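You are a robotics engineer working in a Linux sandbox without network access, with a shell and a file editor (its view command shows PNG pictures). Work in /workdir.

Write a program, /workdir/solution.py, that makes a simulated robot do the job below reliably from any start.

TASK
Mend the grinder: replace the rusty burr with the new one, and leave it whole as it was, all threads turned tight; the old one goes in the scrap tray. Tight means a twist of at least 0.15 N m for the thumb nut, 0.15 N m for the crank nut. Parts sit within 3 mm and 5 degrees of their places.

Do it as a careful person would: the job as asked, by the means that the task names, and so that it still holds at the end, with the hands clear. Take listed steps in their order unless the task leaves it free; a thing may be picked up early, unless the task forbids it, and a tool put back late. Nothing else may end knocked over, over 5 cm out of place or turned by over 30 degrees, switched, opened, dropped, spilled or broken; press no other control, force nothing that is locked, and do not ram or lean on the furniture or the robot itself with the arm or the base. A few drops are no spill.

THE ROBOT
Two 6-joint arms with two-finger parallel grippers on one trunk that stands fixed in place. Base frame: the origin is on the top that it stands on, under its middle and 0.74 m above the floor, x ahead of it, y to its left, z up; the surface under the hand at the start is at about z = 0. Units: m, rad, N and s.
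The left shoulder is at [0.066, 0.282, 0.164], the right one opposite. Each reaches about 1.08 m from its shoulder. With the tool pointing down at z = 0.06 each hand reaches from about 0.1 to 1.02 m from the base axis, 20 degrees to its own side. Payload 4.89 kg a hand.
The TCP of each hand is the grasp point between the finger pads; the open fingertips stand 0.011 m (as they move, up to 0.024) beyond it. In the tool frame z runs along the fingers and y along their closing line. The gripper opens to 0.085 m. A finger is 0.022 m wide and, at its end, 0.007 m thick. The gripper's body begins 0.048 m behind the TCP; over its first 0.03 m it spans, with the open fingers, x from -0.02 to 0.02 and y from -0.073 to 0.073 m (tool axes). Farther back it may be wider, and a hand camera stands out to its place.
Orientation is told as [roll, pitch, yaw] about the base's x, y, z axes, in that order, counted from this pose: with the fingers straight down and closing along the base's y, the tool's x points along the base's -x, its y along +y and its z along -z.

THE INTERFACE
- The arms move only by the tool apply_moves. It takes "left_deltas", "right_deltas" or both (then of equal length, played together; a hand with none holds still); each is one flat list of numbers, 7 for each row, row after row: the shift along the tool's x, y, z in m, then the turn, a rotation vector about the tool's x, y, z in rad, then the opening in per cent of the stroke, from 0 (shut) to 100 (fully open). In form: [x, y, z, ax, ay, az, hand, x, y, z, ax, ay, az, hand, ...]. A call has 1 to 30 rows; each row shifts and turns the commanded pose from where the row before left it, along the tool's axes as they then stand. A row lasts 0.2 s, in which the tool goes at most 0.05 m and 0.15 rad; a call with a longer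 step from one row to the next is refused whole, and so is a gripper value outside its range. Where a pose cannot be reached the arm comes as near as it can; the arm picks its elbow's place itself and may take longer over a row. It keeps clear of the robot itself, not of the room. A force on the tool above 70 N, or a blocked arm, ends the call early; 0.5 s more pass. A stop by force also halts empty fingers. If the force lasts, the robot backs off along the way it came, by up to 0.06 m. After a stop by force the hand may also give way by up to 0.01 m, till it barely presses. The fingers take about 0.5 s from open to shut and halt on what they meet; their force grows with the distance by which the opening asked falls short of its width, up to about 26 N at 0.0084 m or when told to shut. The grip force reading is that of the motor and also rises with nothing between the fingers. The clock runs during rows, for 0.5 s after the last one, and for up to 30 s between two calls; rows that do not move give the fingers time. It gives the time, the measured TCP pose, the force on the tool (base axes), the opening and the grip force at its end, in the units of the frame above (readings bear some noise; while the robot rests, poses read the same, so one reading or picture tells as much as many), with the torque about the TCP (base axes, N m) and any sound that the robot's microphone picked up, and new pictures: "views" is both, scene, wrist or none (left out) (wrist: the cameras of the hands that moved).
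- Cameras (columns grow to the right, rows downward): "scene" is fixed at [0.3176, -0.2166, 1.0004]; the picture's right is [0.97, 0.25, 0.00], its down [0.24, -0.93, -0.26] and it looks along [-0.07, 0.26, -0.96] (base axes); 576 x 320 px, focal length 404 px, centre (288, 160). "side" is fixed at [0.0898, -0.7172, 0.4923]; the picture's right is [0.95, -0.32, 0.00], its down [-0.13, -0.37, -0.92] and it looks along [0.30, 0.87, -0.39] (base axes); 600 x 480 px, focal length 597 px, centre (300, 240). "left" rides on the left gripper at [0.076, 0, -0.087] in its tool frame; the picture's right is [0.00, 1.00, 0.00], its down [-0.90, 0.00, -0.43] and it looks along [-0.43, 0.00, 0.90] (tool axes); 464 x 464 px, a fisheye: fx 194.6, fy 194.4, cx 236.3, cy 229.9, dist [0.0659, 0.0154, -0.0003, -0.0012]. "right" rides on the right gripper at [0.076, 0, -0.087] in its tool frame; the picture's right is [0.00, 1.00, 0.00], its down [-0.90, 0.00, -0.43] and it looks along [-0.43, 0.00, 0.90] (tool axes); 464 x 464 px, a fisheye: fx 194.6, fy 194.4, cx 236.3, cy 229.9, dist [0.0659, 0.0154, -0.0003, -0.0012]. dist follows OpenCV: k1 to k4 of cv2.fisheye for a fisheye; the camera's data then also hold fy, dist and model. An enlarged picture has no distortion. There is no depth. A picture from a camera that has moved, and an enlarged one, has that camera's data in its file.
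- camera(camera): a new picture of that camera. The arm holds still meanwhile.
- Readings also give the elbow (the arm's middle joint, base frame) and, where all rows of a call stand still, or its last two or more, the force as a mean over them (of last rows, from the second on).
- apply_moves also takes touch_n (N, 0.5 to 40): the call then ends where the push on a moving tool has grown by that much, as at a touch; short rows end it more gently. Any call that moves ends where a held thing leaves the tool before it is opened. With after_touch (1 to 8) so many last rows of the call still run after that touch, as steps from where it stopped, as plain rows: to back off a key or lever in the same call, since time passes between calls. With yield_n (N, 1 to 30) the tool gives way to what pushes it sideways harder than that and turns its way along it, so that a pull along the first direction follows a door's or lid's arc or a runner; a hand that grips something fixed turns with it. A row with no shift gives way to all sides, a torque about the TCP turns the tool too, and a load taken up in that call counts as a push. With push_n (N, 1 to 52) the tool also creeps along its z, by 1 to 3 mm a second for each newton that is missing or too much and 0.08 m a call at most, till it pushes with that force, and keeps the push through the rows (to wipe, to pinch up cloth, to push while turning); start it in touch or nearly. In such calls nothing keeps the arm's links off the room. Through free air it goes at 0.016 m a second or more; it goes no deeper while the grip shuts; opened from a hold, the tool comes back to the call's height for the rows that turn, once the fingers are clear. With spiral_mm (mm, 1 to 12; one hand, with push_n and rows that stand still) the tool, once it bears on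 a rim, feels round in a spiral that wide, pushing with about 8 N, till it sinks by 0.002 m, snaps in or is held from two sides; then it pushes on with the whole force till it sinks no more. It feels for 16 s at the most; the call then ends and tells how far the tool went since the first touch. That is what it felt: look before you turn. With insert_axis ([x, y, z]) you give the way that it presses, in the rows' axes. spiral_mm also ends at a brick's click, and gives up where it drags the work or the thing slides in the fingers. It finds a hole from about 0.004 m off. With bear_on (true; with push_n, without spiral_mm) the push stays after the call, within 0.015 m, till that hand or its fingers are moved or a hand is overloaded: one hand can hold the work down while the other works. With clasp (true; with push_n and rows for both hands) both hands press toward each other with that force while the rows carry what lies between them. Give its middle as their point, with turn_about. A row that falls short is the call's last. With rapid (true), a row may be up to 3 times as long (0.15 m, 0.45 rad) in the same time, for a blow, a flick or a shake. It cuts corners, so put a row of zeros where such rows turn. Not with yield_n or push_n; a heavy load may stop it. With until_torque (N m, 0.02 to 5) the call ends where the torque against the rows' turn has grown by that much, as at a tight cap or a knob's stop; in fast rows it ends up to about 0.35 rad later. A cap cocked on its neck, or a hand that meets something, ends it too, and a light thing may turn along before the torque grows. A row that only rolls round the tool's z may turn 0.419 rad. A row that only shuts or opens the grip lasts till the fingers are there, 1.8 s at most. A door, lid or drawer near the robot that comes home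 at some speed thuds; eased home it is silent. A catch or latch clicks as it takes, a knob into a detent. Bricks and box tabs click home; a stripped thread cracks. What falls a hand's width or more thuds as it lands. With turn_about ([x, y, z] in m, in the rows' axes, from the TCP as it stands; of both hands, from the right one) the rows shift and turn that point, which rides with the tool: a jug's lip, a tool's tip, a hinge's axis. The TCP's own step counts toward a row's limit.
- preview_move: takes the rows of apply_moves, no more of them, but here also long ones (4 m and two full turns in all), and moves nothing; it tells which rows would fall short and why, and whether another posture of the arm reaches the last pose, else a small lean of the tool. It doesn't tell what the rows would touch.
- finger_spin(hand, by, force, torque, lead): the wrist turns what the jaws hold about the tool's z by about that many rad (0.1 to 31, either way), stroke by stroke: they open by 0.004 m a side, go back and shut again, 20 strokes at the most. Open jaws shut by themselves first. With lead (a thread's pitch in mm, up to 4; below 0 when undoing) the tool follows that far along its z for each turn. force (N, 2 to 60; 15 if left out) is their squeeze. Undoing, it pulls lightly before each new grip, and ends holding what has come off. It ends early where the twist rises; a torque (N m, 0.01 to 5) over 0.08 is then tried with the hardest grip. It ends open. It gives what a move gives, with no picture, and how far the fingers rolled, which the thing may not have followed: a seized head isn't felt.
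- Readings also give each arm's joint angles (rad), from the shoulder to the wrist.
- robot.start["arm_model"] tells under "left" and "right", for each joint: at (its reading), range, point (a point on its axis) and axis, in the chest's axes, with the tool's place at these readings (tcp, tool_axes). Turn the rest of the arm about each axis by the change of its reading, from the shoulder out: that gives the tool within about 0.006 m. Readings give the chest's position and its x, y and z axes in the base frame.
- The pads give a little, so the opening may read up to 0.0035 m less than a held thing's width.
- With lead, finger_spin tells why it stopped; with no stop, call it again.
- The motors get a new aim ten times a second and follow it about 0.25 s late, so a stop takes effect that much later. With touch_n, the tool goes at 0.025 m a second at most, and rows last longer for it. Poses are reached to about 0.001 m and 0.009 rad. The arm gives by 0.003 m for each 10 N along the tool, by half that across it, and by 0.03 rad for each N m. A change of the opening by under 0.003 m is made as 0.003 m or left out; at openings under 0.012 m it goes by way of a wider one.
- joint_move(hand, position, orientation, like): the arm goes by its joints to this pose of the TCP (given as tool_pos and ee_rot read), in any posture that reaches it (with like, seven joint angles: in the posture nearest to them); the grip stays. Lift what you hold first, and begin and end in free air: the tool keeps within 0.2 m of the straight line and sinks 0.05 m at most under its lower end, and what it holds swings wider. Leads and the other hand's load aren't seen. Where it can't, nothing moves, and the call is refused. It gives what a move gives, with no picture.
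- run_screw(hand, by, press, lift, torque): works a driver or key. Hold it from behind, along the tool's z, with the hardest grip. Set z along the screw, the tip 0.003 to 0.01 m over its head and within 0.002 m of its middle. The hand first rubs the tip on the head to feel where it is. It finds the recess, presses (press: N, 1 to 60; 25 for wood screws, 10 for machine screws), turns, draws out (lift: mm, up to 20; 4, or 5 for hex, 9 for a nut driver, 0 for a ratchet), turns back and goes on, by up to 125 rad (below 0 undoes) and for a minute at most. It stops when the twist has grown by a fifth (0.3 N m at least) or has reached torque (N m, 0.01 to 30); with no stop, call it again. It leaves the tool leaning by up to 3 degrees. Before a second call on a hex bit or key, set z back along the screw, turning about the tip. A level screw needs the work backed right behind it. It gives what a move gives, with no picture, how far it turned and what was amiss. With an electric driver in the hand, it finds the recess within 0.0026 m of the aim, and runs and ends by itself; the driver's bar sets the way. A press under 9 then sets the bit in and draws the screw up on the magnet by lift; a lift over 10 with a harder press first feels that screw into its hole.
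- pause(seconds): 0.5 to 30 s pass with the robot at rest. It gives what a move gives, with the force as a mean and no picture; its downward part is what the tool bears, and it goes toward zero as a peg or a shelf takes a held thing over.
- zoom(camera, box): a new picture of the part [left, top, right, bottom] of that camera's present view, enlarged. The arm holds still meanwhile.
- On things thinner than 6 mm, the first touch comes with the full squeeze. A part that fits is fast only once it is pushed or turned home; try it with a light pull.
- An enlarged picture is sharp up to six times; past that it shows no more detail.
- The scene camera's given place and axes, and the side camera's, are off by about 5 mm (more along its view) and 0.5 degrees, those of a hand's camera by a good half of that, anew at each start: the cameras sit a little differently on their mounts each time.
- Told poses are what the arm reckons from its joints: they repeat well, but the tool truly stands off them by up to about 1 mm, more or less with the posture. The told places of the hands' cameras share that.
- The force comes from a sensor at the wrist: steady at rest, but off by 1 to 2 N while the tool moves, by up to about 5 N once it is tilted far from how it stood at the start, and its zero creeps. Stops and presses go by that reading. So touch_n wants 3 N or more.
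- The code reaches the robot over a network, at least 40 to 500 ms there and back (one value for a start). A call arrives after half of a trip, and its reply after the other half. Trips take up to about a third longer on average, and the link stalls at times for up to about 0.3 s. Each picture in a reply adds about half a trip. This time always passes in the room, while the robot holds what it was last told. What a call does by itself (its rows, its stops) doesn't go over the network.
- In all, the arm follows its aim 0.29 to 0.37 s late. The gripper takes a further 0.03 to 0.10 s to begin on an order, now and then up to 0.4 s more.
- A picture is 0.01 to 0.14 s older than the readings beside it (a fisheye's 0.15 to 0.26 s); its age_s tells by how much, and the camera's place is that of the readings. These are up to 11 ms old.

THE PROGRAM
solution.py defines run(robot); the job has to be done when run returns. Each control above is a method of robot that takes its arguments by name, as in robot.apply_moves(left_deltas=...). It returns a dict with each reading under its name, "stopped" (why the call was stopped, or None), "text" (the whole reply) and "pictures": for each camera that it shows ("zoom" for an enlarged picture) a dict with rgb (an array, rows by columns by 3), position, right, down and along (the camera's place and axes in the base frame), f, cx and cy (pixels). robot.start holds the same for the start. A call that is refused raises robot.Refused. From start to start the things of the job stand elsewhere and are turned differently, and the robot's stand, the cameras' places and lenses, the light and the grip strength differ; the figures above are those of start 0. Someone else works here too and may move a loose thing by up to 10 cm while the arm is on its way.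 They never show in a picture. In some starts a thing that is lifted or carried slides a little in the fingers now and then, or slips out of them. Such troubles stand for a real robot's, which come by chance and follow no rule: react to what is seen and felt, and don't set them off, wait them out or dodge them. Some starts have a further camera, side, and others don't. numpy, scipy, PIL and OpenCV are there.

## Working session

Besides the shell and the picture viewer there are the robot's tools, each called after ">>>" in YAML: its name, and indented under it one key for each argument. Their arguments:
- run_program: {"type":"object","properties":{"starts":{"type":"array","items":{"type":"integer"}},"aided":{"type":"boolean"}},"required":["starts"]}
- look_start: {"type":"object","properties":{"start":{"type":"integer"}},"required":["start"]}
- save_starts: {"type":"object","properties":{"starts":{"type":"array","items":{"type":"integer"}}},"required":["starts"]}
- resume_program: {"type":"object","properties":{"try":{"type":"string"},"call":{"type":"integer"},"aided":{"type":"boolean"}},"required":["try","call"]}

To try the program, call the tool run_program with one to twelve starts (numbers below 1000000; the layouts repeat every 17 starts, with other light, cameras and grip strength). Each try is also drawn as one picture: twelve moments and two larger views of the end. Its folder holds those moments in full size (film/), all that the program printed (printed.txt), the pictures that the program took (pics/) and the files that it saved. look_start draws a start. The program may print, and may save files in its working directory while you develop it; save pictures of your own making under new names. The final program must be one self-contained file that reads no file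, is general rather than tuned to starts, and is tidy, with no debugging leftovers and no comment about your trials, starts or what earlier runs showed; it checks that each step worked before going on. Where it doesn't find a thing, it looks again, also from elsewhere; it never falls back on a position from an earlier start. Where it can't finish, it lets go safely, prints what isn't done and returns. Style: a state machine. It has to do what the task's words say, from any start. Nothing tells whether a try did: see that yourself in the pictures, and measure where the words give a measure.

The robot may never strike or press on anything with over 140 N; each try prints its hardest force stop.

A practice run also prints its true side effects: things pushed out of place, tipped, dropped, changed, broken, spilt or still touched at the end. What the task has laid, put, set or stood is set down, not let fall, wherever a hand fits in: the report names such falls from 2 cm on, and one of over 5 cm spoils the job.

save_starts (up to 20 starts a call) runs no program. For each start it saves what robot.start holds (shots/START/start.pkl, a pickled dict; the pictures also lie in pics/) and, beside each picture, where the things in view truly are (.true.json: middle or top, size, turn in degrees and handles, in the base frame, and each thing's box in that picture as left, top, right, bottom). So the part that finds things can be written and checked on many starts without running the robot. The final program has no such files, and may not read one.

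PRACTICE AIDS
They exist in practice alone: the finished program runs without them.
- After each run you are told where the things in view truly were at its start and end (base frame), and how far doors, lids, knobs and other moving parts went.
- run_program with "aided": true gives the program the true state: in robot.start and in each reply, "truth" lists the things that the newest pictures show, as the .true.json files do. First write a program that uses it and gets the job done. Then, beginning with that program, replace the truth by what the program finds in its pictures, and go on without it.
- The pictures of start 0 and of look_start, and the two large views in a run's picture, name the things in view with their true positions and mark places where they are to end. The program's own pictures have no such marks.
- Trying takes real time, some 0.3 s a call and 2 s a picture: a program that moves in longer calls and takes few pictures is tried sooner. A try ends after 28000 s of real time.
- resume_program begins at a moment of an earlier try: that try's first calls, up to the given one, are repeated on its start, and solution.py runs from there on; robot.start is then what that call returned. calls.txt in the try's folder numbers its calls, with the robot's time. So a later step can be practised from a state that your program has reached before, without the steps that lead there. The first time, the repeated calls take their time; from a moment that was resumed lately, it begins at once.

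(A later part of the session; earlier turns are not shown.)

```bash
cd /workdir && cat src/40_shape.py src/60_eyes.py
```

```text
# ---------------------------------------------------------------- the room that things and arms take

ARM_BASES = {'left': vec(0.06, 0.42, 0.164), 'right': vec(0.06, -0.42, 0.164)}
UPPER_ARM, FOREARM, WRIST_OFFSET, WRIST_LINK, HAND_LENGTH = 0.425, 0.392, 0.133, 0.1, 0.242
STROKE, ROLL_LIMIT = 0.085, 3.0
POLE = beads((0, 0, 0.02), (0, 0, 0.62), 0.055, 11)
FIXTURES = np.vstack([POLE] + [beads(at_height(base, 0.02), base, 0.072, 4) for base in ARM_BASES.values()])


def gap(spheres, others):
    """The least distance between two sets of spheres; either may be a run of sets."""
    a, b = spheres[..., :, None, :], others[..., None, :, :]
    return float((np.linalg.norm(a[..., :3] - b[..., :3], axis=-1) - a[..., 3] - b[..., 3]).min(initial=1.0))


def placed(spheres, pose):
    return np.column_stack([pose.apply(spheres[:, :3]), spheres[:, 3]])


def fingertip(width):
    """How far the fingers reach beyond the TCP."""
    return 0.024 - 0.013 * (width / STROKE) ** 2


def gripper_blocks(width):
    tip, y = fingertip(width), width / 2
    one = [(0.012, y, y + 0.008, -0.02, tip + 0.001), (0.015, y + 0.004, y + 0.02, -0.05, tip - 0.02)]
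    fingers = [Block((-x, near, back), (x, far, front)) for x, inner, outer, back, front in one
               for near, far in ((inner, outer), (-outer, -inner))]
    return fingers + [Block((-0.02, -0.04, -0.2), (0.02, 0.04, -0.048))]


def lowest_fingertip(tool, width):
    corners = [(x, y, fingertip(width)) for x in (-0.011, 0.011) for y in (-width / 2 - 0.007, width / 2 + 0.007)]
    return tool.apply(corners)[:, 2].min()


def finger_spheres(width):
    tip, y = fingertip(width), width / 2
    one = vec((0.008, y + 0.0035, tip - 0.003, 0.0036), (-0.008, y + 0.0035, tip - 0.003, 0.0036),
              (0.0055, y + 0.004, tip - 0.008, 0.006), (-0.0055, y + 0.004, tip - 0.008, 0.006),
              (0, y + 0.006, tip - 0.022, 0.011), (0, y + 0.016, tip - 0.044, 0.016),
              (0, y + 0.02, tip - 0.064, 0.02))
    return np.vstack([one, one * [1, -1, 1, 1]])


HAND_SPHERES = vec((0, 0.025, -0.066, 0.024), (0, -0.025, -0.066, 0.024), (0, 0, -0.105, 0.04),
                   (0, 0, -0.145, 0.042), (0.082, 0, -0.098, 0.02), (0.055, 0, -0.125, 0.018),
                   (-0.042, 0, -0.085, 0.017), (-0.042, 0, -0.11, 0.017))


class Posture:
    """How an arm stands, elbow up, for each of a run of tool poses."""

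    def __init__(self, side, poses):
        self.places, self.axes = np.array([pose.p for pose in poses]), np.array([pose.R for pose in poses])
        base, outward = ARM_BASES[side], 1 if side == 'left' else -1
        fingers = self.axes[:, :, 2]
        wrist = self.places - HAND_LENGTH * fingers
        x, y, _ = (wrist - base).T
        self.azimuth = np.arctan2(y, x) + outward * np.arcsin(np.minimum(WRIST_OFFSET / np.hypot(x, y), 1))
        ahead = np.column_stack([np.cos(self.azimuth), np.sin(self.azimuth), np.zeros(len(poses))])
        across = np.cross(UP, ahead)
        link = np.cross(fingers, across)
        square = np.linalg.norm(link, axis=1)
        link /= square[:, None]
        knuckle = wrist - WRIST_LINK * link
        out, up = ((knuckle - base) * ahead).sum(1), knuckle[:, 2] - base[2]
        elbow = np.arccos(np.clip((out ** 2 + up ** 2 - UPPER_ARM ** 2 - FOREARM ** 2)
                                  / (2 * UPPER_ARM * FOREARM), -1, 1))
        lift = np.arctan2(out, up) - np.arctan2(FOREARM * np.sin(elbow), UPPER_ARM + FOREARM * np.cos(elbow))
        nod = lift + elbow + np.arctan2(link[:, 2], (link * ahead).sum(1))
        self.roll = np.unwrap(np.arctan2(-(link * self.axes[:, :, 1]).sum(1), -(link * self.axes[:, :, 0]).sum(1)))
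        self.slack = float(np.min([ROLL_LIMIT - np.abs(self.roll), 2.8 - elbow, elbow - 0.3, lift + 1.5, 1.8 - lift,
                                   nod + 1.0, 4.6 - nod, 2.8 - np.abs(self.azimuth), square - 0.4,
                                   10 * (np.hypot(x, y) - WRIST_OFFSET - 0.03)]))
        inward = -outward * across
        joint = base + UPPER_ARM * (np.sin(lift)[:, None] * ahead + np.cos(lift)[:, None] * UP)
        self.upper = np.hstack([self.bar(base + 0.145 * inward, joint + 0.145 * inward, 0.058, 7),
                                self.bar(base + 0.08 * inward, base + 0.145 * inward, 0.066, 2)])
        self.fore = self.bar(joint, knuckle - WRIST_OFFSET * inward, 0.046, 8)
        self.wrist = np.hstack([self.bar(knuckle - 0.065 * inward, knuckle - 0.015 * link, 0.045, 2),
                                self.bar(wrist - 0.02 * fingers, wrist + 0.055 * fingers, 0.045, 3)])

    @staticmethod
    def bar(a, b, radius, count):
        centres = np.linspace(a, b, count, axis=1)
        return np.concatenate([centres, np.full((*centres.shape[:2], 1), radius)], axis=-1)

    def carried(self, spheres):
        """Spheres given in the tool's axes, at each pose."""
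        centres = self.places[:, None] + spheres[:, :3] @ self.axes.transpose(0, 2, 1)
        return np.concatenate([centres, np.broadcast_to(spheres[:, 3:], (*centres.shape[:2], 1))], axis=-1)


class Scene:
    """Where the things were last seen, which parts ride on the grinder, and how far each nut is on its thread."""

    def __init__(self):
        self.poses = {}
        self.mounted = {SPINDLE, OLD_BURR, HOPPER, CRANK, *NUTS}
        self.turns = dict.fromkeys(NUTS, THREAD_TURNS)

    def move_box(self, pose):
        change = pose @ self.poses[BOX].inverse()
        for thing in (self.mounted | {BOX}) & set(self.poses):
            self.poses[thing] = change @ self.poses[thing]

    def seat(self, part):
        """Where a part belongs, as the box and the spindle now stand."""
        box, spindle = self.poses[BOX], self.poses[SPINDLE]
        if part is HOPPER:
            return box.shifted(UP * BOX_TOP)
        if part in THUMB_NUTS:
            side = Pose.upright(UP * THUMB_NUT_TOP, math.pi * THUMB_NUTS.index(part))
            return box @ side @ Pose.upright((STUD_RADIUS, 0, 0))
        height = {CRANK_NUT: CRANK_NUT_TOP, CRANK: HUB_TOP}.get(part, BURR_TOP)
        return Pose.upright(at_height(spindle.p, height), spindle.yaw)

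    def entry(self, part):
        """How far above its seat a part comes clear of the spindle or of its stud."""
        top = STUD_TOP if part in THUMB_NUTS else SPINDLE_TOP
        return top - self.seat(part).p[2] - part.shape.points[:, 2].min()

    def hangs(self, part, pose):
        """Whether a part at that pose is on the spindle or on its stud."""
        offset = pose.p - self.seat(part).p
        return (pose.tilt < 0.45 and math.hypot(*offset[:2]) < (0.015 if part is HOPPER else 0.006)
                and -0.008 < offset[2] < self.entry(part) + 0.003)

    def seated(self, part):
        """Whether a part is home; a crank droops till its nut is on."""
        pose, seat = self.poses[part], self.seat(part)
        rise = PITCH * (THREAD_TURNS - self.turns[part]) if part in NUTS else 0.0
        return (abs(pose.p[2] - seat.p[2] - rise) < 0.004 and flat_distance(pose.p, seat.p) < 0.004
                and pose.tilt < (0.21 if part is CRANK else 0.09))

    def over(self, thing, point, margin=0.0):
        """Whether the point lies over the thing's block."""
        middle, half = thing.block
        return bool((np.abs((self.poses[thing] @ middle).inverse().apply(point)) < half + margin)[:2].all())

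    def room(self, spheres, ignore=()):
        """The least distance from the spheres to a thing."""
        things = [thing for thing in self.poses if thing not in ignore]
        least = gap(spheres, np.vstack([NOTHING] + [placed(thing.spheres, self.poses[thing]) for thing in things]))
        for thing in things:
            if thing.block:
                middle, half = thing.block
                beyond = np.abs((self.poses[thing] @ middle).inverse().apply(spheres[..., :3])) - half
                distance = np.linalg.norm(np.maximum(beyond, 0), axis=-1) + np.minimum(beyond.max(-1), 0)
                least = min(least, float((distance - spheres[..., 3]).min(initial=1.0)))
        return least


# ---------------------------------------------------------------- looking

LOOKOUTS = [{'right': tool_pose((0.38, -0.12, 0.38), 0), 'left': tool_pose((0.38, 0.18, 0.38), 0)},
            {'right': tool_pose((0.32, -0.26, 0.38), -0.5), 'left': tool_pose((0.32, 0.3, 0.38), 0.5)},
            {'right': tool_pose((0.46, 0.0, 0.42), 0.4), 'left': tool_pose((0.46, 0.08, 0.42), -0.4)}]
CALIBRATION_VIEWS = [(2.1, (0.05, 0.03, 0.05)), (2.1, (0, 0, 0.05)), (0, (0, 0, 0.05)), (0, (0, 0, 0.1)),
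                     (0, (0.076, 0, 0.06)), (-2.1, (0, 0, 0.05)), (-2.1, (0.05, -0.03, 0.05))]
SURE = 0.5
TILE = 0.16
TILES = [vec(x, y, 0) for x in np.arange(0.08, 0.6, TILE) for y in np.arange(-0.44, 0.6, TILE)]


class Eyes:
    """Finds and measures things with the hand cameras, and keeps the scene up to date."""

    def __init__(self, scene, arms):
        self.scene, self.poses, self.arms = scene, scene.poses, arms
        self.lookouts = itertools.cycle(LOOKOUTS)

    @staticmethod
    def accept(name, pose, match, least):
        if match < least:
            raise Trouble(f'the {name} is not seen where it should be')
        return pose

    def look(self, point, height, size, arm=None):
        """An enlarged picture from above, by that arm if it has room, else by the nearer one: (arm, view)."""
        first = arm or self.arms[int(point[1] < -0.05)]
        try:
            return first, first.look_down(point, height, size)
        except NoRoom:
            return first.other, first.other.look_down(point, height, size)

    # the large things

    def outline(self, thing):
        """A large thing's edges as seen from above; for the box, with what is mounted on it."""
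        if thing is not BOX:
            return thing.shape
        seated = {part for part in self.scene.mounted - {SPINDLE} if part not in self.poses or self.scene.seated(part)}
        edges = [BOX.shape, ring(0.0215, BOX_TOP, 20)]
        if HOPPER in seated:
            edges[1] = HOPPER.shape.seen_from(vec(0.001, 0, 0.3)).only(slice(None, None, 3)).placed(Pose.upright(UP * BOX_TOP))
        for nut_, x in zip(THUMB_NUTS, (STUD_RADIUS, -STUD_RADIUS)):
            edges.append(ring(0.012, THUMB_NUT_TOP, 16, x=x) if nut_ in seated else ring(0.003, STUD_TOP, 16, -1, x))
        return joined(edges)

    @staticmethod
    def showing(thing, view, arm):
        """The tray and the board show best by their colour."""
        return view.coloured(RED if thing is TRAY else GREY, arm.table_tone) if thing in (TRAY, BOARD) else view

    def best_in(self, thing, view):
        """Where a large thing most likely is, in a view of the whole table: (pose, score)."""
        outline = self.outline(thing)
        yaws, cell = (turns(TURN, 120), 0.006) if thing is LEAFLET else (turns(math.pi, 36), 0.0035)
        places = search(outline, view, vec(0.38, 0, 0), 0.5, yaws, cell, count=4, layer=0.002)
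        if thing is BOX:
            places = [(pose, (score + refine(outline, [view], pose, FIRM, (4, 3, 2.5, 2))[1]) / 2.3)
                      for pose, score in places]
        return best_of(places)

    def scan(self, things):
        """Find large things anywhere on the table, each time from the next lookout."""
        found = {}
        for lookout in itertools.islice(self.lookouts, len(LOOKOUTS)):
            views = []
            for arm in self.arms[::-1]:
                arm.travel(lookout[arm.side])
                views.append((arm.picture(), arm))
                arm.table_tone = views[-1][0].table_tone()
            for thing in set(things) - set(found):
                pose, score = best_of(self.best_in(thing, self.showing(thing, view, arm)) for view, arm in views)
                if score > 0.44:
                    found[thing] = pose
            if len(found) == len(things):
                return found
        raise Trouble('not in sight: ' + ', '.join(thing.name for thing in things if thing not in found))

    def survey(self):
        self.poses.clear()
        self.poses.update(self.scan([BOX, TRAY, BOARD, LEAFLET]))
        self.poses[SPINDLE] = self.poses[BOX].shifted(UP * SPINDLE_TOP)
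        for part in self.scene.mounted - {SPINDLE}:
            self.poses[part] = self.scene.seat(part)

    def locate(self, thing, arm=None):
        """Measure the box, the tray or the board; if it has been moved, look for it."""
        def measure(guess):
            outline = self.outline(thing)
            looker, view = self.look(at_height(guess.p, outline.points[0, 2]), 0.29, 0.115, arm)
            return fit(outline, self.showing(thing, view, looker), guess, 0.02, around(0, 0.15, 11), cell=0.001)

        fits = [measure(self.poses[thing])]
        if fits[0][1] < 0.48:
            fits.append(measure(nearest_twin(self.scan([thing])[thing], self.poses[thing], math.pi)))
        pose = self.accept(thing.name, *best_of(fits), 0.33)
        pose = Pose.upright(at_height(pose.p, 0), pose.yaw)
        if thing is BOX:
            self.scene.move_box(pose)
        self.poses[thing] = pose

    # the spindle and what is on it

    def locate_crank(self, arm):
        """The way that the mounted crank points."""
        self.locate(BOX, arm)
        hub = self.scene.seat(CRANK).p
        arm, view = self.look(at_height(hub, BOX_TOP), 0.29, 0.13, arm)
        pose, _ = search(CRANK_ARM, view.coloured(RED, arm.table_tone), hub, 0.001, turns(TURN, 180), 0.001)[0]
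        pose, match = refine(CRANK_ARM, [view], Pose.upright(hub, pose.yaw), (0, 0.0005, 0.001, 0, 0.02, 0.05))
        self.point_crank(self.accept(CRANK.name, pose, match, 0.3).yaw)

    def point_crank(self, yaw):
        """Note how the mounted crank points; without its nut it droops."""
        self.poses[SPINDLE] = Pose.upright(self.poses[SPINDLE].p, yaw)
        droop = CRANK_DROOP * (self.scene.turns[CRANK_NUT] < THREAD_TURNS / 2)
        self.poses[CRANK] = self.scene.seat(CRANK) @ Pose(np.zeros(3), rotation(vec(0, droop, 0)))

    def locate_spindle(self, arm):
        """The place of the bare spindle, and the turn of its square."""
        self.locate(BOX, arm)
        guess = self.poses[SPINDLE]
        _, view = self.look(guess.p, 0.15, 0.02, arm)
        pose, match = fit(SPINDLE.shape, view, guess, 0.008, around(0, math.pi / 4, 19), cell=0.0003)
        self.accept(SPINDLE.name, pose, match, 0.45)
        self.poses[SPINDLE] = Pose.upright(at_height(pose.p, SPINDLE_TOP), pose.yaw)

    def locate_screw(self, arm, nut_):
        """The seat of a nut, from the tip of its screw."""
        seat = self.scene.seat(nut_)
        tip = Pose.upright(at_height(seat.p, STUD_TOP if nut_ in THUMB_NUTS else SPINDLE_TOP))
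        tip, match = fit(SCREW_TIP, arm.look_down(tip.p, 0.15, 0.02), tip, 0.005, cell=0.0003)
        return Pose(at_height(self.accept(f'screw of the {nut_.name}', tip, match, 0.3).p, seat.p[2]), seat.R)

    def calibrate(self, arm):
        """Measure how a hand camera sits, by looking at the crank nut from all round."""
        nut_pose = Pose.upright(self.poses[CRANK_NUT].p)
        neutral, sightings = arm.neutral_yaw(nut_pose.p), []
        for turn, offset in CALIBRATION_VIEWS:
            arm.travel(tool_pose(nut_pose.spun(neutral + turn).apply(offset), neutral + turn))
            view = arm.picture(nut_pose.p, 0.025)
            ray = unit(nut_pose.p - view.pose.p)
            seen, match = best_of(fit(CRANK_NUT.shape, view, nut_pose.shifted(depth * ray), 0.015,
                                      freedom=(0.003, 0.003, 0.004, 0, 0, 0), count=1) for depth in around(0, 0.012, 5))
            if match > 0.45:
                sightings.append((view.told, view.pose.inverse().apply(seen.p)))
        if len(sightings) < 5:
            raise Trouble(f'the {arm.side} camera does not see the crank nut well')
        correction, nut_top, error = solve_mounting(sightings, nut_pose.p)
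        if error > 0.006:
            raise Trouble(f'the views of the {arm.side} camera do not agree')
        arm.correction = correction
        self.poses[CRANK_NUT] = Pose.upright(nut_top)

    # the parts

    def sight(self, arm, part, freedom=None):
        """Measure a part again from where the hand stands."""
        guess = self.poses[part]
        freedom = freedom or (LOOSE if part is CRANK else FLAT if guess.tilt < 0.02 else FIRM)
        view = arm.picture(guess.apply(part.shape.points), 0.012)
        pose, match = best_of([refine(part.shape, [view], guess, freedom, WIDE_WINDOWS),
                               fit(part.shape, view, guess, 0.01, around(0, 0.16, 9) if part.period else (0,), freedom)])
        self.accept(part.name, pose, match, 0.4)
        self.poses[part] = nearest_twin(grounded(part, pose, view), guess, part.period)

    def measure_load(self, arm):
        """See how the load sits in the fingers, where it may have slid or swung."""
        part, guess = arm.load, arm.pose @ arm.hold
        view = arm.picture(guess.apply(part.shape.points), 0.008)
        starts = [guess.shifted(arm.pose.R @ vec(x, 0, 0) + UP * z) for x in around(0, 0.003, 3) for z in (0.003, 0, -0.003, -0.007)]
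        pose, match = max((refine(part.shape, [view], start, LOOSE, WIDE_WINDOWS) for start in starts),
                          key=lambda found: found[1] - 12 * math.dist(found[0].p, guess.p))
        self.poses[part] = nearest_twin(self.accept(f'held {part.name}', pose, match, 0.35), guess, part.period)
        arm.hold = arm.pose.inverse() @ self.poses[part]

    def possible(self, part, pose, slack=0.0):
        """Whether a part could lie there: not sunk into anything, and not just another part that is known."""
        middle = pose.apply(part.middle)
        others = [thing for thing in self.poses if thing is not part]
        floor = BOX_TOP if self.scene.over(BOX, middle, -0.008) else 0.0
        propped = self.scene.room(placed(part.spheres, pose), [part]) < 0.008
        return (floor - 0.003 - slack < part.foot(pose) and (propped or part.foot(pose) < 0.003 + slack)
                and gap(np.append(middle, 0)[None], FIXTURES) > 0
                and all(np.linalg.norm(middle - self.poses[other].apply(other.middle)) > 0.012 for other in others
                        if isinstance(other, Part) and other is not HOPPER)
                and self.scene.room(np.append(middle, 0)[None], [thing for thing in self.poses if thing is not LEAFLET]) > 0)

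    def inspect(self, part, guess):
        """Look closely from two places for a part that lies anyhow near the guess: (pose, how sure)."""
        middle, size = guess.apply(part.middle), part.size + 0.016
        try:
            arm, view = self.look(middle, 0.15 + part.size, size)
            aside = [arm.aim.shifted(0.07 * heading(bearing(view.pose.p - middle) + turn) + UP * z)
                     for z in (0, 0.05) for turn in (math.pi, 2.3, -2.3, 1.57, -1.57, 0.8, -0.8, 0)]
            arm.travel(choose(aside, arm.room_to_pass, 'second place to look from'))
        except NoRoom:
            return guess, 0.0
        views = view, arm.picture(middle, size)
        pose, _ = resolve(part, views, guess, partial(self.possible, part))
        sureness = np.mean([all_round_match(part.shape, view, pose) for view in views])
        return grounded(part, pose, view), sureness * self.possible(part, pose, 0.001)

    def confirm(self, part, guess, expected=True):
        """Whether the part is near the guess, where it is then noted. Less proof is needed of what is expected."""
        pose, sureness = self.inspect(part, guess)
        as_expected = expected and math.dist(pose.p, guess.p) < 0.005 and pose.axis @ guess.axis > 0.97
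        if sureness < (0.32 if as_expected else SURE):
            return False
        self.poses[part] = nearest_twin(pose, guess, part.period)
        return True

    def suspects(self, part, centre, radius):
        """Poses near the centre at which something looks like the part: (pose, match)."""
        levels = [0.0] + [BOARD_TOP] * self.scene.over(BOARD, centre, radius)
        if self.scene.over(BOX, centre, radius):
            levels += [BOX_TOP] + [HOPPER_RIM] * (HOPPER in self.scene.mounted and part is CRANK)
        try:
            _, view = self.look(centre, 0.32, radius + 0.5 * part.size + 0.01)
        except NoRoom:
            return []
        attitudes = part.rests + tipped((25, 0)) * (part not in (CRANK, HOPPER))
        poses = [refine(part.shape, [view], pose, (0.002, 0.002, 0.002, 0.08, 0.08, 0.08))[0] for level in levels
                 for pose, _ in spot(part, view, attitudes, at_height(centre, level), radius, 6)]
        fits = [(pose, all_round_match(part.shape, view, pose)) for pose in poses]
        return [(pose, match) for pose, match in fits if match > 0.42 and self.possible(part, pose, 0.004)]

    def hunt(self, part, last):
        """Search the table for a part, outward from its last pose; true if it is found.

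        The more of the table has been seen, the less proof is asked of the best find.
        """
        near = at_height(last.apply(part.middle), 0)
        tiles = sorted(TILES, key=lambda tile: flat_distance(tile, near))
        tried, best, sureness = [], None, 0.0
        for batch, enough in (([near], 0.44), (tiles[:4], 0.42), (tiles[4:12], 0.4), (tiles[12:], 0.35)):
            suspects = [suspect for tile in batch for suspect in self.suspects(part, tile, 0.6 * TILE)]
            limit = len(tried) + 1 + min(len(batch), 4)
            for pose, _ in sorted(suspects, key=lambda pair: -pair[1]):
                middle = pose.apply(part.middle)
                if sureness < SURE and len(tried) < limit and all(math.dist(middle, place) > 0.01 for place in tried):
                    tried.append(middle)
                    best, sureness = best_of([(best, sureness), self.inspect(part, pose)])
            if sureness >= enough:
                self.poses[part] = nearest_twin(best, last, part.period)
                return True
        return False
```

```bash
cd /workdir && cat src/55_sight.py src/30_parts.py dev/debug.py
```

```text
# ---------------------------------------------------------------- finding things

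FLAT = (0.003, 0.003, 0.0005, 0.002, 0.002, 0.05)
FIRM = (0.002, 0.002, 0.002, 0.04, 0.04, 0.05)
LOOSE = (0.003, 0.003, 0.003, 0.09, 0.09, 0.09)
WIDE_WINDOWS = (14, 11, 8, 6, 4, 3, 2.5, 2.5)


def best_of(fits):
    """Of (pose, match) pairs, the one that matches best."""
    return max(fits, key=lambda pair: pair[1])


def fit(shape, view, guess, radius, yaws=(0.0,), freedom=FLAT, cell=0.0005, count=2):
    """Search round a guessed pose, turned by each of the yaws, and refine: (pose, match)."""
    attitude = Pose(np.zeros(3), guess.R)
    places = search(view.outline(shape, guess).placed(attitude), view, guess.p, radius, yaws, cell, count, 4 * cell)
    return best_of(refine(shape, [view], place @ attitude, freedom) for place, _ in places)


def spot(part, view, attitudes, centre, radius, count):
    """Likely poses of a part that lies in one of these attitudes on the level of centre: (pose, score)."""
    cell = max(0.0008, part.size / 45)
    found = []
    for axes in [axes @ rotation(UP * spin) for axes in attitudes
                 for spin in turns(part.period, 3 if part in BURRS and 0.4 < abs(axes[2, 2]) < 0.99 else 1)]:
        lying = part.lying(axes, centre)
        middle = lying.apply(part.middle)
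        about_middle = lying.shifted(-middle)
        outline = part.shape.seen_from(about_middle.inverse().apply(vec(0.001, 0, 0.25))).placed(about_middle)
        period = part.period if abs(axes[2, 2]) > 0.99 else TURN
        yaws = turns(period, max(1, round(period * part.size / cell / 4)))
        found += [(place @ about_middle, score)
                  for place, score in search(outline, view, middle, radius, yaws, cell, count, 5 * cell)]
    return sorted(found, key=lambda pair: -pair[1])


def resolve(part, views, guess, possible):
    """The pose of a part that lies anyhow near the guess, from two close views: (pose, match).

    Poses that pass the test possible come first, and of like matches the one that explains more edges.
    """
    if part.period in (TURN, TURN / 2):
        tilts = [(x, y) for y in (-60, -30, 0, 30, 60) for x in range(0, 360 if part is CRANK else 181, 30)]
    else:
        tilts = [(x, 0) for x in range(15, 180, 15)]
    middle = guess.apply(part.middle)
    level = at_height(middle, part.foot(guess))
    starts = [pose for pose, _ in spot(part, views[0], part.rests, level, 0.012, 1)]
    starts += [pose for pose, _ in spot(part, views[0], tipped(*tilts), level, 0.012, 1)[:5]]
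    freedom = (0.003, 0.003, 0.003, 0.15, 0.15, 0.15)
    fits = []
    for start in starts:
        pose, _ = refine(part.shape, views[:1], start, (0.003, 0.003, 0.003, 0.05, 0.05, 0.05))
        ray = unit(views[0].pose.p - pose.apply(part.middle))
        rises = [pose.shifted(ray * rise) for rise in np.arange(-0.024, 0.049, 0.004)]
        pose = max(rises, key=lambda risen: refine(part.shape, views[1:], risen, (0.001,) * 3 + (0.02,) * 3, (8, 4))[1])
        fits.append(refine(part.shape, views, pose, freedom, WIDE_WINDOWS))

    def merit(found):
        edges = len(views[0].outline(part.shape, found[0]).points)
        return (found[1] + 0.2 * possible(found[0])) * edges ** 0.25

    pose, _ = max(fits, key=merit)
    spins = turns(part.period, 6 if part in BURRS else 1)
    return best_of(refine(part.shape, views, pose.spun(spin), freedom) for spin in spins)


def grounded(part, pose, view):
    """A part that is about on the table is slid along the line of sight to rest on it."""
    if part.foot(pose) > 0.003:
        return pose
    ray = view.pose.p - pose.apply(part.middle)
    return pose.shifted(-part.foot(pose) * ray / ray[2])


def nearest_twin(pose, other, period):
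    """The pose, turned by its symmetry to lie nearest to the other one."""
    yaw = (pose.inverse() @ other).yaw
    return pose.spun(yaw - wrap(yaw, period) if period else yaw)


def solve_mounting(sightings, guess):
    """A hand camera's mounting error, and a point's place, from views of that point at a known height."""
    def unpack(x):
        return Pose(x[:3] * 0.004, rotation(x[3:6] * 0.005)), guess + x[6:] * [0.01, 0.01, 0.0001]

    def misfit(x):
        correction, point = unpack(x)
        errors = [image_plane((camera @ correction).inverse().apply(point)) - image_plane(local)
                  for camera, local in sightings]
        return np.concatenate([np.ravel(errors) / 0.001, x])

    solution = least_squares(misfit, np.zeros(9))
    return (*unpack(solution.x), float(np.abs(solution.fun[:-9]).max()) * 0.001)


# ---------------------------------------------------------------- the things of the job

BOX_TOP, STUD_RADIUS, STUD_TOP = 0.088, 0.082, 0.106
THUMB_NUT_TOP, BURR_TOP, HUB_TOP, SPINDLE_TOP, CRANK_NUT_TOP = 0.108, 0.122, 0.197, 0.209, 0.2115
NUT_HEIGHT, BURR_HEIGHT, HUB_HEIGHT = 0.014, 0.030, 0.012
KNOB_RADIUS, HOPPER_RIM, TRAY_FLOOR, BOARD_TOP = 0.085, 0.158, 0.004, 0.01
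PITCH, THREAD_TURNS, CRANK_DROOP = 0.001, 6.0, 0.12


def beads(a, b, radius, count):
    """A row of spheres (x, y, z, radius) from a to b."""
    return np.column_stack([np.linspace(a, b, count), np.full(count, radius)])


def tipped(*degrees):
    """Attitudes, each tipped by (about x, about y) from upright."""
    return [rotation(np.radians([x, y, 0])) for x, y in degrees]


@dataclass(frozen=True, eq=False)
class Thing:
    """What a thing looks like and the room it takes: spheres, and a block (middle, half sizes)."""
    name: str
    shape: object
    spheres: np.ndarray
    block: tuple = None


@dataclass(frozen=True, eq=False)
class Part(Thing):
    """A part of the grinder.

    width is what the fingers span at its usual grasp, period the turn after which it looks the same,
    handle (x, lower z, upper z, width) a round stretch to grip it by, and rests the ways it may lie.
    """
    width: float = 0.0
    period: float = 0.0
    handle: tuple = None
    rests: list = None

    @cached_property
    def middle(self):
        return (self.shape.points.min(0) + self.shape.points.max(0)) / 2

    @cached_property
    def size(self):
        return float(np.linalg.norm(self.shape.points - self.middle, axis=1).max())

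    @cached_property
    def length(self):
        return float(np.ptp(self.shape.points[:, 2]))

    def foot(self, pose):
        """The height of its lowest point."""
        return pose.apply(self.shape.points)[:, 2].min()

    def lying(self, axes, point):
        """The pose with those axes in which the part lies on a level top, its middle over that point."""
        pose = Pose(point - axes @ self.middle, axes)
        return pose.shifted(UP * (point[2] - self.foot(pose)))


def both_faces(outline, height):
    return outline + outline.placed(Pose(-UP * height, rotation(vec(math.pi, 0, 0))))


def nut(name, width):
    radius = width / 2
    shape = Shape([Turned((-NUT_HEIGHT, 0.007), (-0.009, 0.007)),
                   Turned((-0.009, radius - 0.001), (-0.008, radius), (-0.001, radius), (0, radius - 0.001))],
                  both_faces(ring(0.0033, count=16), NUT_HEIGHT))
    return Part(name, shape, vec(0, 0, -NUT_HEIGHT / 2, radius + 0.001)[None], width=width,
                handle=(0, -0.008, -0.001, width), rests=tipped((0, 0), (90, 0), (180, 0)))


def burr(name):
    shape = Shape([Turned((-BURR_HEIGHT, 0.01775), (-0.021, 0.01775), (0, 0.0118))],
                  both_faces(rectangle(0.01264, 0.01264, count=12, sign=1), BURR_HEIGHT), 0.003, 0.0004)
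    return Part(name, shape, vec(0, 0, -0.019, 0.019)[None], width=0.036, period=TURN / 4,
                handle=(0, -0.029, -0.019, 0.036), rests=tipped((0, 0), (106, 0), (180, 0)))


NOTHING = np.zeros((0, 4))
DIAGONAL = Pose.upright([0, 0, 0], math.pi / 4)
LEAFLET_SLOPE = Pose(vec(0.082, 0, 0.125), rotation(vec(0, 0.468, 0)))
SCREW_TIP = ring(0.003, -0.0008, 24, -1) + ring(0.0021, 0, 16)
CRANK_ARM = (line((0.015, -0.007, -0.003), (0.072, -0.007, -0.003), 14)
             + line((0.072, 0.007, -0.003), (0.015, 0.007, -0.003), 14))

BOX = Thing('box', rectangle(0.148, 0.148, BOX_TOP, count=10).placed(DIAGONAL),
            vec((STUD_RADIUS, 0, 0.1, 0.007), (-STUD_RADIUS, 0, 0.1, 0.007)),
            (DIAGONAL.shifted(UP * BOX_TOP / 2), vec(0.078, 0.078, BOX_TOP / 2)))
SPINDLE = Thing('spindle', rectangle(0.008, 0.008, HUB_TOP - SPINDLE_TOP) + ring(0.0021, count=16),
                beads((0, 0, -0.003), (0, 0, -0.09), 0.006, 9))
HOPPER = Part('hopper',
              Shape([Block((-0.0939, -0.0116, 0), (0.0939, 0.0116, 0.006)),
                     Turned((0, 0.0267), (0.037, 0.0267), (0.07, 0.0458)),
                     Block((-0.0463, -0.0051, 0.07), (0.0463, 0.0051, 0.074)), Turned((0.07, 0.0118), (0.09, 0.0118))],
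                    ring(0.0423, 0.07, 60) + ring(0.00625, 0.088, 12), 0.004),
              np.vstack([beads((-0.085, 0, 0.006), (0.085, 0, 0.006), 0.012, 9),
                         vec((0, 0, 0.025, 0.028), (0, 0, 0.08, 0.014)),
                         np.column_stack([ring(0.033, 0.058, count=10).points, np.full(10, 0.016)])]),
              width=0.0233, period=TURN / 2, handle=(0, 0.014, 0.034, 0.0534),
              rests=tipped((0, 0), (75, 0), (150, 0)))
CRANK = Part('crank',
             Shape([Turned((-HUB_HEIGHT, 0.012), (0, 0.012)), Block((0.005, -0.007, -0.0072), (0.0913, 0.007, -0.0021)),
                    Turned((-0.0021, 0.0071), (0.0014, 0.0106), (0.0295, 0.0106), (0.033, 0.0071), x=KNOB_RADIUS)],
                   both_faces(rectangle(0.0086, 0.0086, count=5, sign=1), HUB_HEIGHT), 0.003),
             np.vstack([vec(0, 0, -0.006, 0.013), beads((0.02, 0, -0.006), (0.07, 0, -0.006), 0.008, 5),
                        beads((KNOB_RADIUS, 0, 0.001), (KNOB_RADIUS, 0, 0.021), 0.012, 3)]),
             width=0.0139, period=TURN, handle=(KNOB_RADIUS, 0.01, 0.028, 0.0212),
             rests=tipped((0, 3), (91, 0), (-91, 0), (0, 160)))
CRANK_NUT = nut('crank nut', 0.027)
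THUMB_NUTS = nut('first thumb nut', 0.0248), nut('second thumb nut', 0.0248)
NUTS = (CRANK_NUT, *THUMB_NUTS)
BURRS = OLD_BURR, NEW_BURR = burr('rusty burr'), burr('new burr')
TRAY = Thing('scrap tray', rectangle(0.13, 0.11, 0.025), NOTHING,
             (Pose.upright([0, 0, 0.0125]), vec(0.065, 0.055, 0.0125)))
BOARD = Thing('spares board', rectangle(0.12, 0.12, 0.01), beads((0, 0, 0.012), (0, 0, 0.022), 0.008, 3),
              (Pose.upright([0, 0, 0.005]), vec(0.06, 0.06, 0.005)))
LEAFLET = Thing('leaflet',
                line((0, 0.21, 0.002), (0, -0.21, 0.002), 14, -1)
                + line((0, -0.21, 0), (0.067, -0.21, 0.132), 5, -1)
                + line((0.067, 0.21, 0.132), (0, 0.21, 0), 5, -1),
                beads((0.15, -0.15, 0), (0.15, 0.15, 0), 0.07, 4), (LEAFLET_SLOPE, vec(0.018, 0.21, 0.15)))


# ================================================================ development wrapper (not in the final file)
import pickle, os, traceback, time, io, glob, json
np.set_printoptions(precision=4, suppress=True, linewidth=170)
_S = dict(calls=0, job=None, steps=0, view=None, cpu=0.0)
HOOKS = []
def log(*a):
    s = ' '.join(str(np.round(x, 4)) if isinstance(x, (float, np.floating, np.ndarray)) else str(x) for x in a)
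    with open('log.txt', 'a') as f: f.write('[%d %.0fs] %s\n' % (_S['calls'], _S['job'].link.readings['clock'] if _S['job'] else 0, s))
_call = Link.call
def _logged_call(self, control, **kw):
    cpu = time.process_time() - _S['cpu']
    if cpu > 8: log('   cpu %.0f' % cpu)
    r = _call(self, control, **kw); _S['calls'] += 1; _S['cpu'] = time.process_time()
    skip = ('clock', 'left_', 'right_', 'chest', 'left joints', 'right joints')
    extra = [l for l in r['text'].split('\n') if l and not l.startswith(skip)]
    if control in ('apply_moves', 'pause', 'joint_move') and (r['stopped'] and 'until_torque' not in kw or any('sound' in l or 'heard' in l or 'short' in l for l in extra)): log('   STOP/SOUND', (r['stopped'] or '')[:70], [l[:150] for l in extra if not l.startswith('stopped')])
    with open('trace.txt', 'a') as f:
        f.write('%d %s %s t=%.1f ' % (_S['calls'], control, {k: (len(v)//7 if k.endswith('deltas') else v) for k, v in kw.items()}, r.get('clock', 0)) + ' | '.join('%s %s %s F%s T%s w%s q%s' % (h[0], r[h+'_tool_pos'], r[h+'_ee_rot'], r[h+'_wrist_force'], r[h+'_torque'], r[h+'_opening'], r[h+'_joint angles'][-1]) for h in ('left', 'right') if h+'_tool_pos' in r) + ' ' + str(extra)[:200] + '\n')
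    if r.get('pictures'):
        _S['lastpic'] = list(r['pictures'].values())[0]; _S['lasttruth'] = r.get('truth')
    return r
Link.call = _logged_call
_picture = Arm.picture
def _saved_picture(self, point=None, size=0.0):
    v = _picture(self, point, size); v.number = _S['calls']; v.truth = _S['lasttruth']; _S['view'] = v
    os.makedirs('v', exist_ok=True)
    pickle.dump(dict(pic=_S['lastpic'], corr=(self.correction.p, self.correction.R), tool=(self.pose.p, self.pose.R), side=self.side, truth=v.truth, tone=self.table_tone, opening=self.reading('opening')), open('v/%04d.pkl' % v.number, 'wb'))
    return v
Arm.picture = _saved_picture
_NAMES = {'box': 'grinder box', 'crank': 'grinder crank', 'hopper': 'grinder hopper', 'spindle': 'grinder spindle', 'new burr': 'burr', 'leaflet': 'grinder leaflet', 'board': 'spares board', 'first thumb nut': 'thumb nut', 'second thumb nut': 'thumb nut'}
_THINGS = {t.name: t for t in list(globals().values()) + list(THUMB_NUTS) if isinstance(t, Thing)}
def note(name, p, m, thing=None, tag=''):
    v = _S['view']; n = name.replace('held ', ''); thing = thing or _THINGS.get(n)
    shape = SCREW_TIP if thing is None else _S['job'].eyes.outline(BOX) if thing is BOX else thing.shape
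    im = np.clip(v.rgb * 1.4, 0, 255).astype(np.uint8).copy()
    for u, w in v.project(v.outline(shape, p).placed(p).points):
        if abs(u) < 3000 and abs(w) < 3000: cv2.circle(im, (int(u * 16), int(w * 16)), 16, (0, 255, 0), -1, cv2.LINE_AA, 4)
    cv2.imwrite('v/%04d_%s.jpg' % (v.number, name.replace(' ', '_')), im[..., ::-1])
    pickle.dump((p.p, p.R), open('v/%04d_%s.pose' % (v.number, name.replace(' ', '_')), 'wb'))
    n = _NAMES.get(n, n); mid = p.apply(thing.middle) if isinstance(thing, Part) else p.p
    T = sorted([t for t in (v.truth or []) if t['name'] == n and 'centre' in t], key=lambda t: flat_distance(t['centre'], p.p))
    old = _S['job'].poses.get(thing)
    log(tag + name, 'm=%.2f' % m, np.round(mid * 1000, 1), 'yaw %.1f tilt %.1f' % (math.degrees(p.yaw), math.degrees(p.tilt)),
        ('d=%s' % np.round((p.p - old.p) * 1000, 1)) if old is not None else '', ('| T %s %s %s' % (T[0]['centre'], T[0]['yaw'], T[0]['tilt'])) if T else '')
_accept = Eyes.accept
def _logged_accept(name, pose, match, least):
    note(name, pose, match, tag='' if match >= least else 'REJECT '); return _accept(name, pose, match, least)
Eyes.accept = staticmethod(_logged_accept)
_resolve = resolve
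def resolve(part, views, guess, possible):
    pose, m = _resolve(part, views, guess, possible); note(part.name, pose, m, part, 'resolve '); return pose, m
_solve_mounting = solve_mounting
def solve_mounting(s, g):
    r = _solve_mounting(s, g); log('mounting', len(s), r[0].p * 1000, rotvec_of(r[0].R), r[1] * 1000, r[2]); return r
_scan = Eyes.scan
def _logged_scan(self, things):
    r = _scan(self, things); log('scan', *['%s %s %.0f;' % (t.name, np.round(p.p[:2], 3), math.degrees(p.yaw)) for t, p in r.items()]); return r
Eyes.scan = _logged_scan
_suspects = Eyes.suspects
def _logged_suspects(self, part, c, radius):
    r = _suspects(self, part, c, radius); log('suspects', c[:2], ['%s %.2f' % (np.round(p.apply(part.middle), 3), m) for p, m in sorted(r, key=lambda x: -x[1])[:3]]); return r
Eyes.suspects = _logged_suspects
_wring = Hands.wring
def _logged_wring(self, arm, nut_, angle):
    r = _wring(self, arm, nut_, angle); msg = '  wring %.2f turns %.2f peak %.2f' % (angle, self.scene.turns[nut_], r)
    if 'truth' in arm.link.robot.start:
        tr = arm.link.call('camera', camera=arm.side).get('truth') or []
        for n in (_NAMES.get(nut_.name, nut_.name), 'grinder spindle' if nut_ is CRANK_NUT else 'grinder box'):
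            T = sorted([t for t in tr if t['name'] == n and 'centre' in t], key=lambda t: flat_distance(t['centre'], arm.pose.p))
            if T: msg += ' | %s z %s yaw %s' % (n[-7:], T[0]['centre'][2], T[0]['yaw'])
    log(msg); return r
Hands.wring = _logged_wring
_stroke = Hands.stroke
def _logged_stroke(self, arm, nut_, angle, **stops):
    r = _stroke(self, arm, nut_, angle, **stops)
    if r[1]: log('  stroke RESIST turns %.2f' % self.scene.turns[nut_])
    return r
Hands.stroke = _logged_stroke
_lower = Hands.lower
def _logged_lower(self, arm, pose, step):
    r = _lower(self, arm, pose, step); log('  lower -> %.1f mm' % (r * 1000)); return r
Hands.lower = _logged_lower
_free = Hands.comes_free
def _logged_free(self, arm):
    r = _free(self, arm); log('  comes_free', r); return r
Hands.comes_free = _logged_free
_step = Job.step
def _logged_step(self):
    if self.state is not State.PLAN:
        log('=====', _S['steps'], self.state.name, self.part.name if self.part else ''); _S['steps'] += 1
    for hook in HOOKS: hook(self)
    n = len(self.troubles); _step(self)
    if _S['steps'] >= STOP_AT: self.state = State.DONE
Job.step = _logged_step
_print = print
def print(*a):
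    log('PRINT', *a); _print(str(a[0])[:110])
def run(robot):
    job = _S['job'] = Job(robot)
    try:
        job.run(); _print('END calls', _S['calls'], 'troubles', len(job.troubles))
    except Exception as e:
        log(traceback.format_exc()); _print('FAIL', job.state, repr(e)[:200], 'calls', _S['calls'])
```

```bash
cd /workdir && for s in 28 36; do echo "#### $s"; grep -E 'DROP|PRINT|=====' runs/029_start$s/log.txt | cut -c1-170 | head -80; done
```

```text
#### 28
[0 0s] ===== 0 SURVEY 
[33 73s] ===== 1 CALIBRATE 
[83 161s] ===== 2 FIND_NEW_BURR 
[101 213s] ===== 3 UNDO_CRANK_NUT crank nut
[203 417s] ===== 4 LIFT_OFF crank
[243 478s] ===== 5 UNDO_THUMB_NUT first thumb nut
[349 677s] ===== 6 UNDO_THUMB_NUT second thumb nut
[459 883s] ===== 7 LIFT_OFF hopper
[500 944s] ===== 8 SCRAP_OLD_BURR rusty burr
[530 996s] DROP rusty burr [ 0.2528 -0.1779  0.1684]
[533 1002s] PRINT SCRAP_OLD_BURR: the rusty burr is not in the right fingers
[533 1002s] ===== 9 RECOVER rusty burr
[540 1017s] ===== 10 SEARCH rusty burr
[568 1100s] ===== 11 STAND_UP rusty burr
[602 1150s] ===== 12 SEARCH rusty burr
[608 1157s] ===== 13 STAND_UP rusty burr
[645 1221s] ===== 14 SEARCH rusty burr
[655 1250s] ===== 15 SCRAP_OLD_BURR rusty burr
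[696 1317s] ===== 16 PUT_ON new burr
[758 1416s] ===== 17 PUT_ON hopper
[785 1452s] DROP hopper [0.2557 0.0024 0.3517]
[788 1458s] PRINT PUT_ON: the hopper is not in the left fingers
[788 1458s] ===== 18 RECOVER hopper
[794 1467s] ===== 19 SEARCH hopper
[823 1538s] ===== 20 STAND_UP hopper
[823 1538s] PRINT STAND_UP: there is no way to take up the hopper
[823 1538s] ===== 21 RECOVER hopper
[828 1555s] ===== 22 SEARCH hopper
[834 1564s] ===== 23 STAND_UP hopper
[834 1564s] PRINT STAND_UP: there is no way to take up the hopper
[834 1564s] ===== 24 RECOVER hopper
[839 1581s] ===== 25 SEARCH hopper
[845 1590s] ===== 26 STAND_UP hopper
[845 1590s] PRINT STAND_UP: there is no way to take up the hopper
[845 1590s] ===== 27 RECOVER hopper
[849 1606s] ===== 28 SEARCH hopper
[855 1614s] ===== 29 STAND_UP hopper
[855 1614s] PRINT STAND_UP: there is no way to take up the hopper
[855 1614s] ===== 30 RECOVER hopper
[859 1630s] ===== 31 SEARCH hopper
[865 1638s] ===== 32 STAND_UP hopper
[865 1638s] PRINT STAND_UP: there is no way to take up the hopper
[865 1638s] ===== 33 RECOVER hopper
[869 1654s] ===== 34 SEARCH hopper
[875 1663s] ===== 35 STAND_UP hopper
[875 1663s] PRINT STAND_UP: there is no way to take up the hopper
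[875 1663s] ===== 36 RECOVER hopper
[879 1678s] ===== 37 SEARCH hopper
[885 1687s] ===== 38 STAND_UP hopper
[885 1687s] PRINT STAND_UP: there is no way to take up the hopper
[885 1687s] ===== 39 RECOVER hopper
[888 1701s] ===== 40 SEARCH hopper
[894 1710s] ===== 41 STAND_UP hopper
[894 1710s] PRINT STAND_UP: there is no way to take up the hopper
[894 1710s] ===== 42 RECOVER hopper
[897 1724s] ===== 43 SEARCH hopper
[903 1733s] ===== 44 STAND_UP hopper
[903 1733s] PRINT STAND_UP: there is no way to take up the hopper
[903 1733s] ===== 45 GIVE_UP hopper
[905 1750s] PRINT Not done: the hopper is not fitted; the first thumb nut is not fitted; the second thumb nut is not fitted; the crank is not fitted; the crank nut is not
#### 36
[0 0s] ===== 0 SURVEY 
[14 28s] ===== 1 CALIBRATE 
[64 111s] ===== 2 FIND_NEW_BURR 
[76 150s] ===== 3 UNDO_CRANK_NUT crank nut
[153 325s] DROP crank nut [0.3725 0.0929 0.2805]
[156 331s] PRINT UNDO_CRANK_NUT: the crank nut is not in the left fingers
[156 331s] ===== 4 RECOVER crank nut
[162 340s] ===== 5 SEARCH crank nut
[368 820s] ===== 6 LIFT_OFF crank
[409 881s] ===== 7 UNDO_THUMB_NUT first thumb nut
[519 1068s] ===== 8 UNDO_THUMB_NUT second thumb nut
[630 1263s] ===== 9 LIFT_OFF hopper
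[656 1301s] DROP hopper [0.1998 0.1003 0.1537]
[659 1307s] PRINT LIFT_OFF: the hopper is not in the left fingers
[659 1307s] ===== 10 RECOVER hopper
[665 1316s] ===== 11 SEARCH crank nut
[871 1735s] PRINT SEARCH: the crank nut is nowhere to be seen
[871 1735s] ===== 12 RECOVER crank nut
[877 1748s] ===== 13 SEARCH crank nut
[1064 2134s] PRINT SEARCH: the right arm was stopped in row 10 (right hand): the force on the tool passed its limit at 113 N (the readings are from after the stop); the c
[1064 2134s] ===== 14 RECOVER crank nut
[1069 2144s] ===== 15 SEARCH crank nut
[1268 2567s] PRINT SEARCH: the right arm was stopped in row 2 (right hand): the force on the tool passed its limit at 94 N (the readings are from after the stop); the com
[1268 2567s] ===== 16 RECOVER crank nut
[1275 2579s] ===== 17 SEARCH crank nut
[1475 2993s] PRINT SEARCH: the crank nut is nowhere to be seen
[1475 2993s] ===== 18 RECOVER crank nut
[1480 3005s] ===== 19 SEARCH crank nut
[1673 3418s] PRINT SEARCH: the right arm was stopped in row 2 (right hand): the force on the tool passed its limit at 94 N (the readings are from after the stop); the com
[1673 3418s] ===== 20 RECOVER crank nut
[1680 3430s] ===== 21 SEARCH crank nut
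[1873 3830s] PRINT SEARCH: the crank nut is nowhere to be seen
[1873 3830s] ===== 22 RECOVER crank nut
[1877 3838s] ===== 23 SEARCH crank nut
[2091 4281s] PRINT SEARCH: the crank nut is nowhere to be seen
[2091 4281s] ===== 24 RECOVER crank nut
[2095 4292s] ===== 25 SEARCH crank nut
[2286 4691s] PRINT SEARCH: the right arm was stopped in row 2 (right hand): the force on the tool passed its limit at 89 N (the readings are from after the stop); the com
[2286 4691s] ===== 26 RECOVER crank nut
[2292 4702s] ===== 27 SEARCH crank nut
[2477 5096s] PRINT SEARCH: the right arm was stopped in row 2 (right hand): the force on the tool passed its limit at 89 N (the readings are from after the stop); the com
[2477 5096s] ===== 28 GIVE_UP crank nut
[2482 5106s] PRINT Not done: the rusty burr is not in the scrap tray; the new burr is not fitted; the hopper is not fitted; the first thumb nut is not fitted; the second 
```

```bash
cd /workdir && awk '$1>=1058 && $1<=1066' runs/029_start36/trace.txt | cut -c1-420; sed -n '/^\[1050/,/^\[1065/p' runs/029_start36/log.txt | cut -c1-250 | head -20; echo; awk '$1>=1264 && $1<=1269' runs/029_start36/trace.txt | cut -c1-420
```

```text
1058 apply_moves {'right_deltas': 8} t=2125.5 l [0.4205, 0.4209, 0.4011] [-0.002, -0.002, -0.001] F[0.0, 1.0, 0.6] T[-0.13, 0.04, -0.01] w0.024 q-0.386 | r [0.495, -0.2326, 0.0921] [-0.005, -0.004, -0.522] F[0.6, 0.1, 1.3] T[0.03, 0.06, -0.05] w0.0853 q0.646 []
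1059 pause {'seconds': 0.5} t=2126.7 l [0.4206, 0.4208, 0.4011] [-0.002, -0.002, -0.001] F[-0.1, 0.7, 0.5] T[-0.09, 0.03, -0.01] w0.024 q-0.386 | r [0.4949, -0.2327, 0.0921] [-0.005, -0.004, -0.522] F[0.2, 0.3, 1.4] T[-0.01, 0.0, -0.06] w0.0853 q0.646 []
1060 zoom {'camera': 'right', 'box': [195, 104, 273, 182]} t=0.0  ['4.89 times; it has an f, cx and cy of its own']
1061 apply_moves {'right_deltas': 6} t=2128.8 l [0.4205, 0.4208, 0.4011] [-0.002, -0.002, -0.001] F[-0.2, 0.7, 0.5] T[-0.09, 0.02, -0.02] w0.024 q-0.386 | r [0.4931, -0.3025, 0.0928] [-0.005, -0.004, -0.522] F[0.5, 1.3, 0.6] T[-0.14, 0.07, -0.05] w0.0853 q0.487 []
1062 pause {'seconds': 0.5} t=2129.8 l [0.4205, 0.4208, 0.4011] [-0.002, -0.002, -0.001] F[-0.3, 0.9, 0.3] T[-0.12, 0.0, -0.01] w0.024 q-0.386 | r [0.4931, -0.3024, 0.0928] [-0.005, -0.004, -0.522] F[0.8, 1.3, 0.4] T[-0.13, 0.09, -0.05] w0.0853 q0.487 []
1063 zoom {'camera': 'right', 'box': [268, 68, 346, 146]} t=0.0  ['3.52 times; it has an f, cx and cy of its own']
1064 apply_moves {'right_deltas': 11} t=2134.2 l [0.4204, 0.4211, 0.401] [-0.002, -0.002, -0.001] F[-0.5, 1.5, 0.3] T[-0.2, -0.03, -0.02] w0.024 q-0.387 | r [0.5079, -0.4868, 0.097] [-0.012, 0.009, -0.55] F[1.9, 4.0, 4.2] T[-0.2, 0.14, -0.05] w0.0815 q0.106 ['stops so far: 1, the hardest at 113 N', 'stopped in row 10 (right hand): the force on the tool passed its limit at 113 N (the readings are from after the stop);
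1065 apply_moves {'left_deltas': 1} t=2135.3 l [0.4205, 0.4209, 0.4009] [-0.002, -0.002, -0.001] F[-0.5, 1.0, 0.7] T[-0.14, -0.03, -0.01] w0.0359 q-0.386 | r [0.5078, -0.4844, 0.0974] [-0.009, 0.016, -0.546] F[1.5, 4.0, 3.4] T[-0.14, 0.13, -0.1] w0.0807 q0.106 ['stops so far: 1, the hardest at 113 N']
1066 apply_moves {'right_deltas': 15} t=2139.2 l [0.4205, 0.4208, 0.4009] [-0.002, -0.002, -0.001] F[-0.4, 1.3, 0.6] T[-0.18, 0.0, -0.01] w0.0359 q-0.386 | r [0.4189, -0.3824, 0.4005] [0.016, 0.0, 0.005] F[0.5, 0.7, 0.9] T[-0.05, 0.04, -0.05] w0.0853 q-0.291 ['stops so far: 1, the hardest at 113 N']

1264 zoom {'camera': 'left', 'box': [275, 85, 353, 163]} t=0.0  ['3.83 times; it has an f, cx and cy of its own']
1265 apply_moves {'left_deltas': 20} t=2561.5 l [0.4201, 0.4205, 0.4011] [0.002, 0.0, -0.003] F[0.0, -0.6, 0.3] T[0.09, 0.03, -0.03] w0.0359 q-0.386 | r [0.4197, -0.3793, 0.3998] [0.002, -0.005, -0.004] F[0.4, 0.9, -0.2] T[-0.09, 0.03, -0.02] w0.0853 q-0.265 ['stops so far: 1, the hardest at 113 N']
1266 apply_moves {'right_deltas': 15} t=2565.2 l [0.4197, 0.4207, 0.4011] [0.002, -0.002, -0.003] F[0.2, -0.5, 0.5] T[0.06, 0.05, -0.04] w0.0359 q-0.384 | r [0.4428, -0.4955, 0.1144] [-0.08, -0.002, 0.518] F[-2.1, -8.9, 50.0] T[-2.01, -0.81, -0.06] w0.0861 q-1.04 ['stops so far: 1, the hardest at 113 N']
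1267 pause {'seconds': 0.5} t=2566.3 l [0.4197, 0.4207, 0.4011] [0.002, -0.002, -0.003] F[-0.3, -0.8, 0.6] T[0.1, -0.03, -0.04] w0.0359 q-0.384 | r [0.4427, -0.4952, 0.1141] [-0.089, -0.001, 0.519] F[-2.0, -8.4, 49.9] T[-1.94, -0.77, -0.1] w0.0864 q-1.037 ['stops so far: 1, the hardest at 113 N']
1268 apply_moves {'right_deltas': 2} t=2567.4 l [0.42, 0.4205, 0.4011] [0.002, 0.0, -0.003] F[0.5, -0.4, 0.6] T[0.05, 0.09, -0.04] w0.0359 q-0.384 | r [0.4427, -0.4949, 0.1137] [-0.11, 0.002, 0.518] F[-0.6, 1.4, 5.3] T[-0.14, -0.1, -0.02] w0.0864 q-1.026 ['stops so far: 2, the hardest at 113 N', 'stopped in row 2 (right hand): the force on the tool passed its limit at 94 N (the readings are from after the stop); the 
1269 apply_moves {'left_deltas': 1} t=2568.6 l [0.4199, 0.4205, 0.401] [0.002, 0.0, -0.003] F[0.0, -0.1, 0.5] T[0.01, 0.03, -0.03] w0.0481 q-0.386 | r [0.4434, -0.4963, 0.1146] [-0.082, -0.002, 0.52] F[0.3, 2.5, 4.8] T[-0.26, -0.1, -0.02] w0.0861 q-1.04 ['stops so far: 2, the hardest at 113 N']
```

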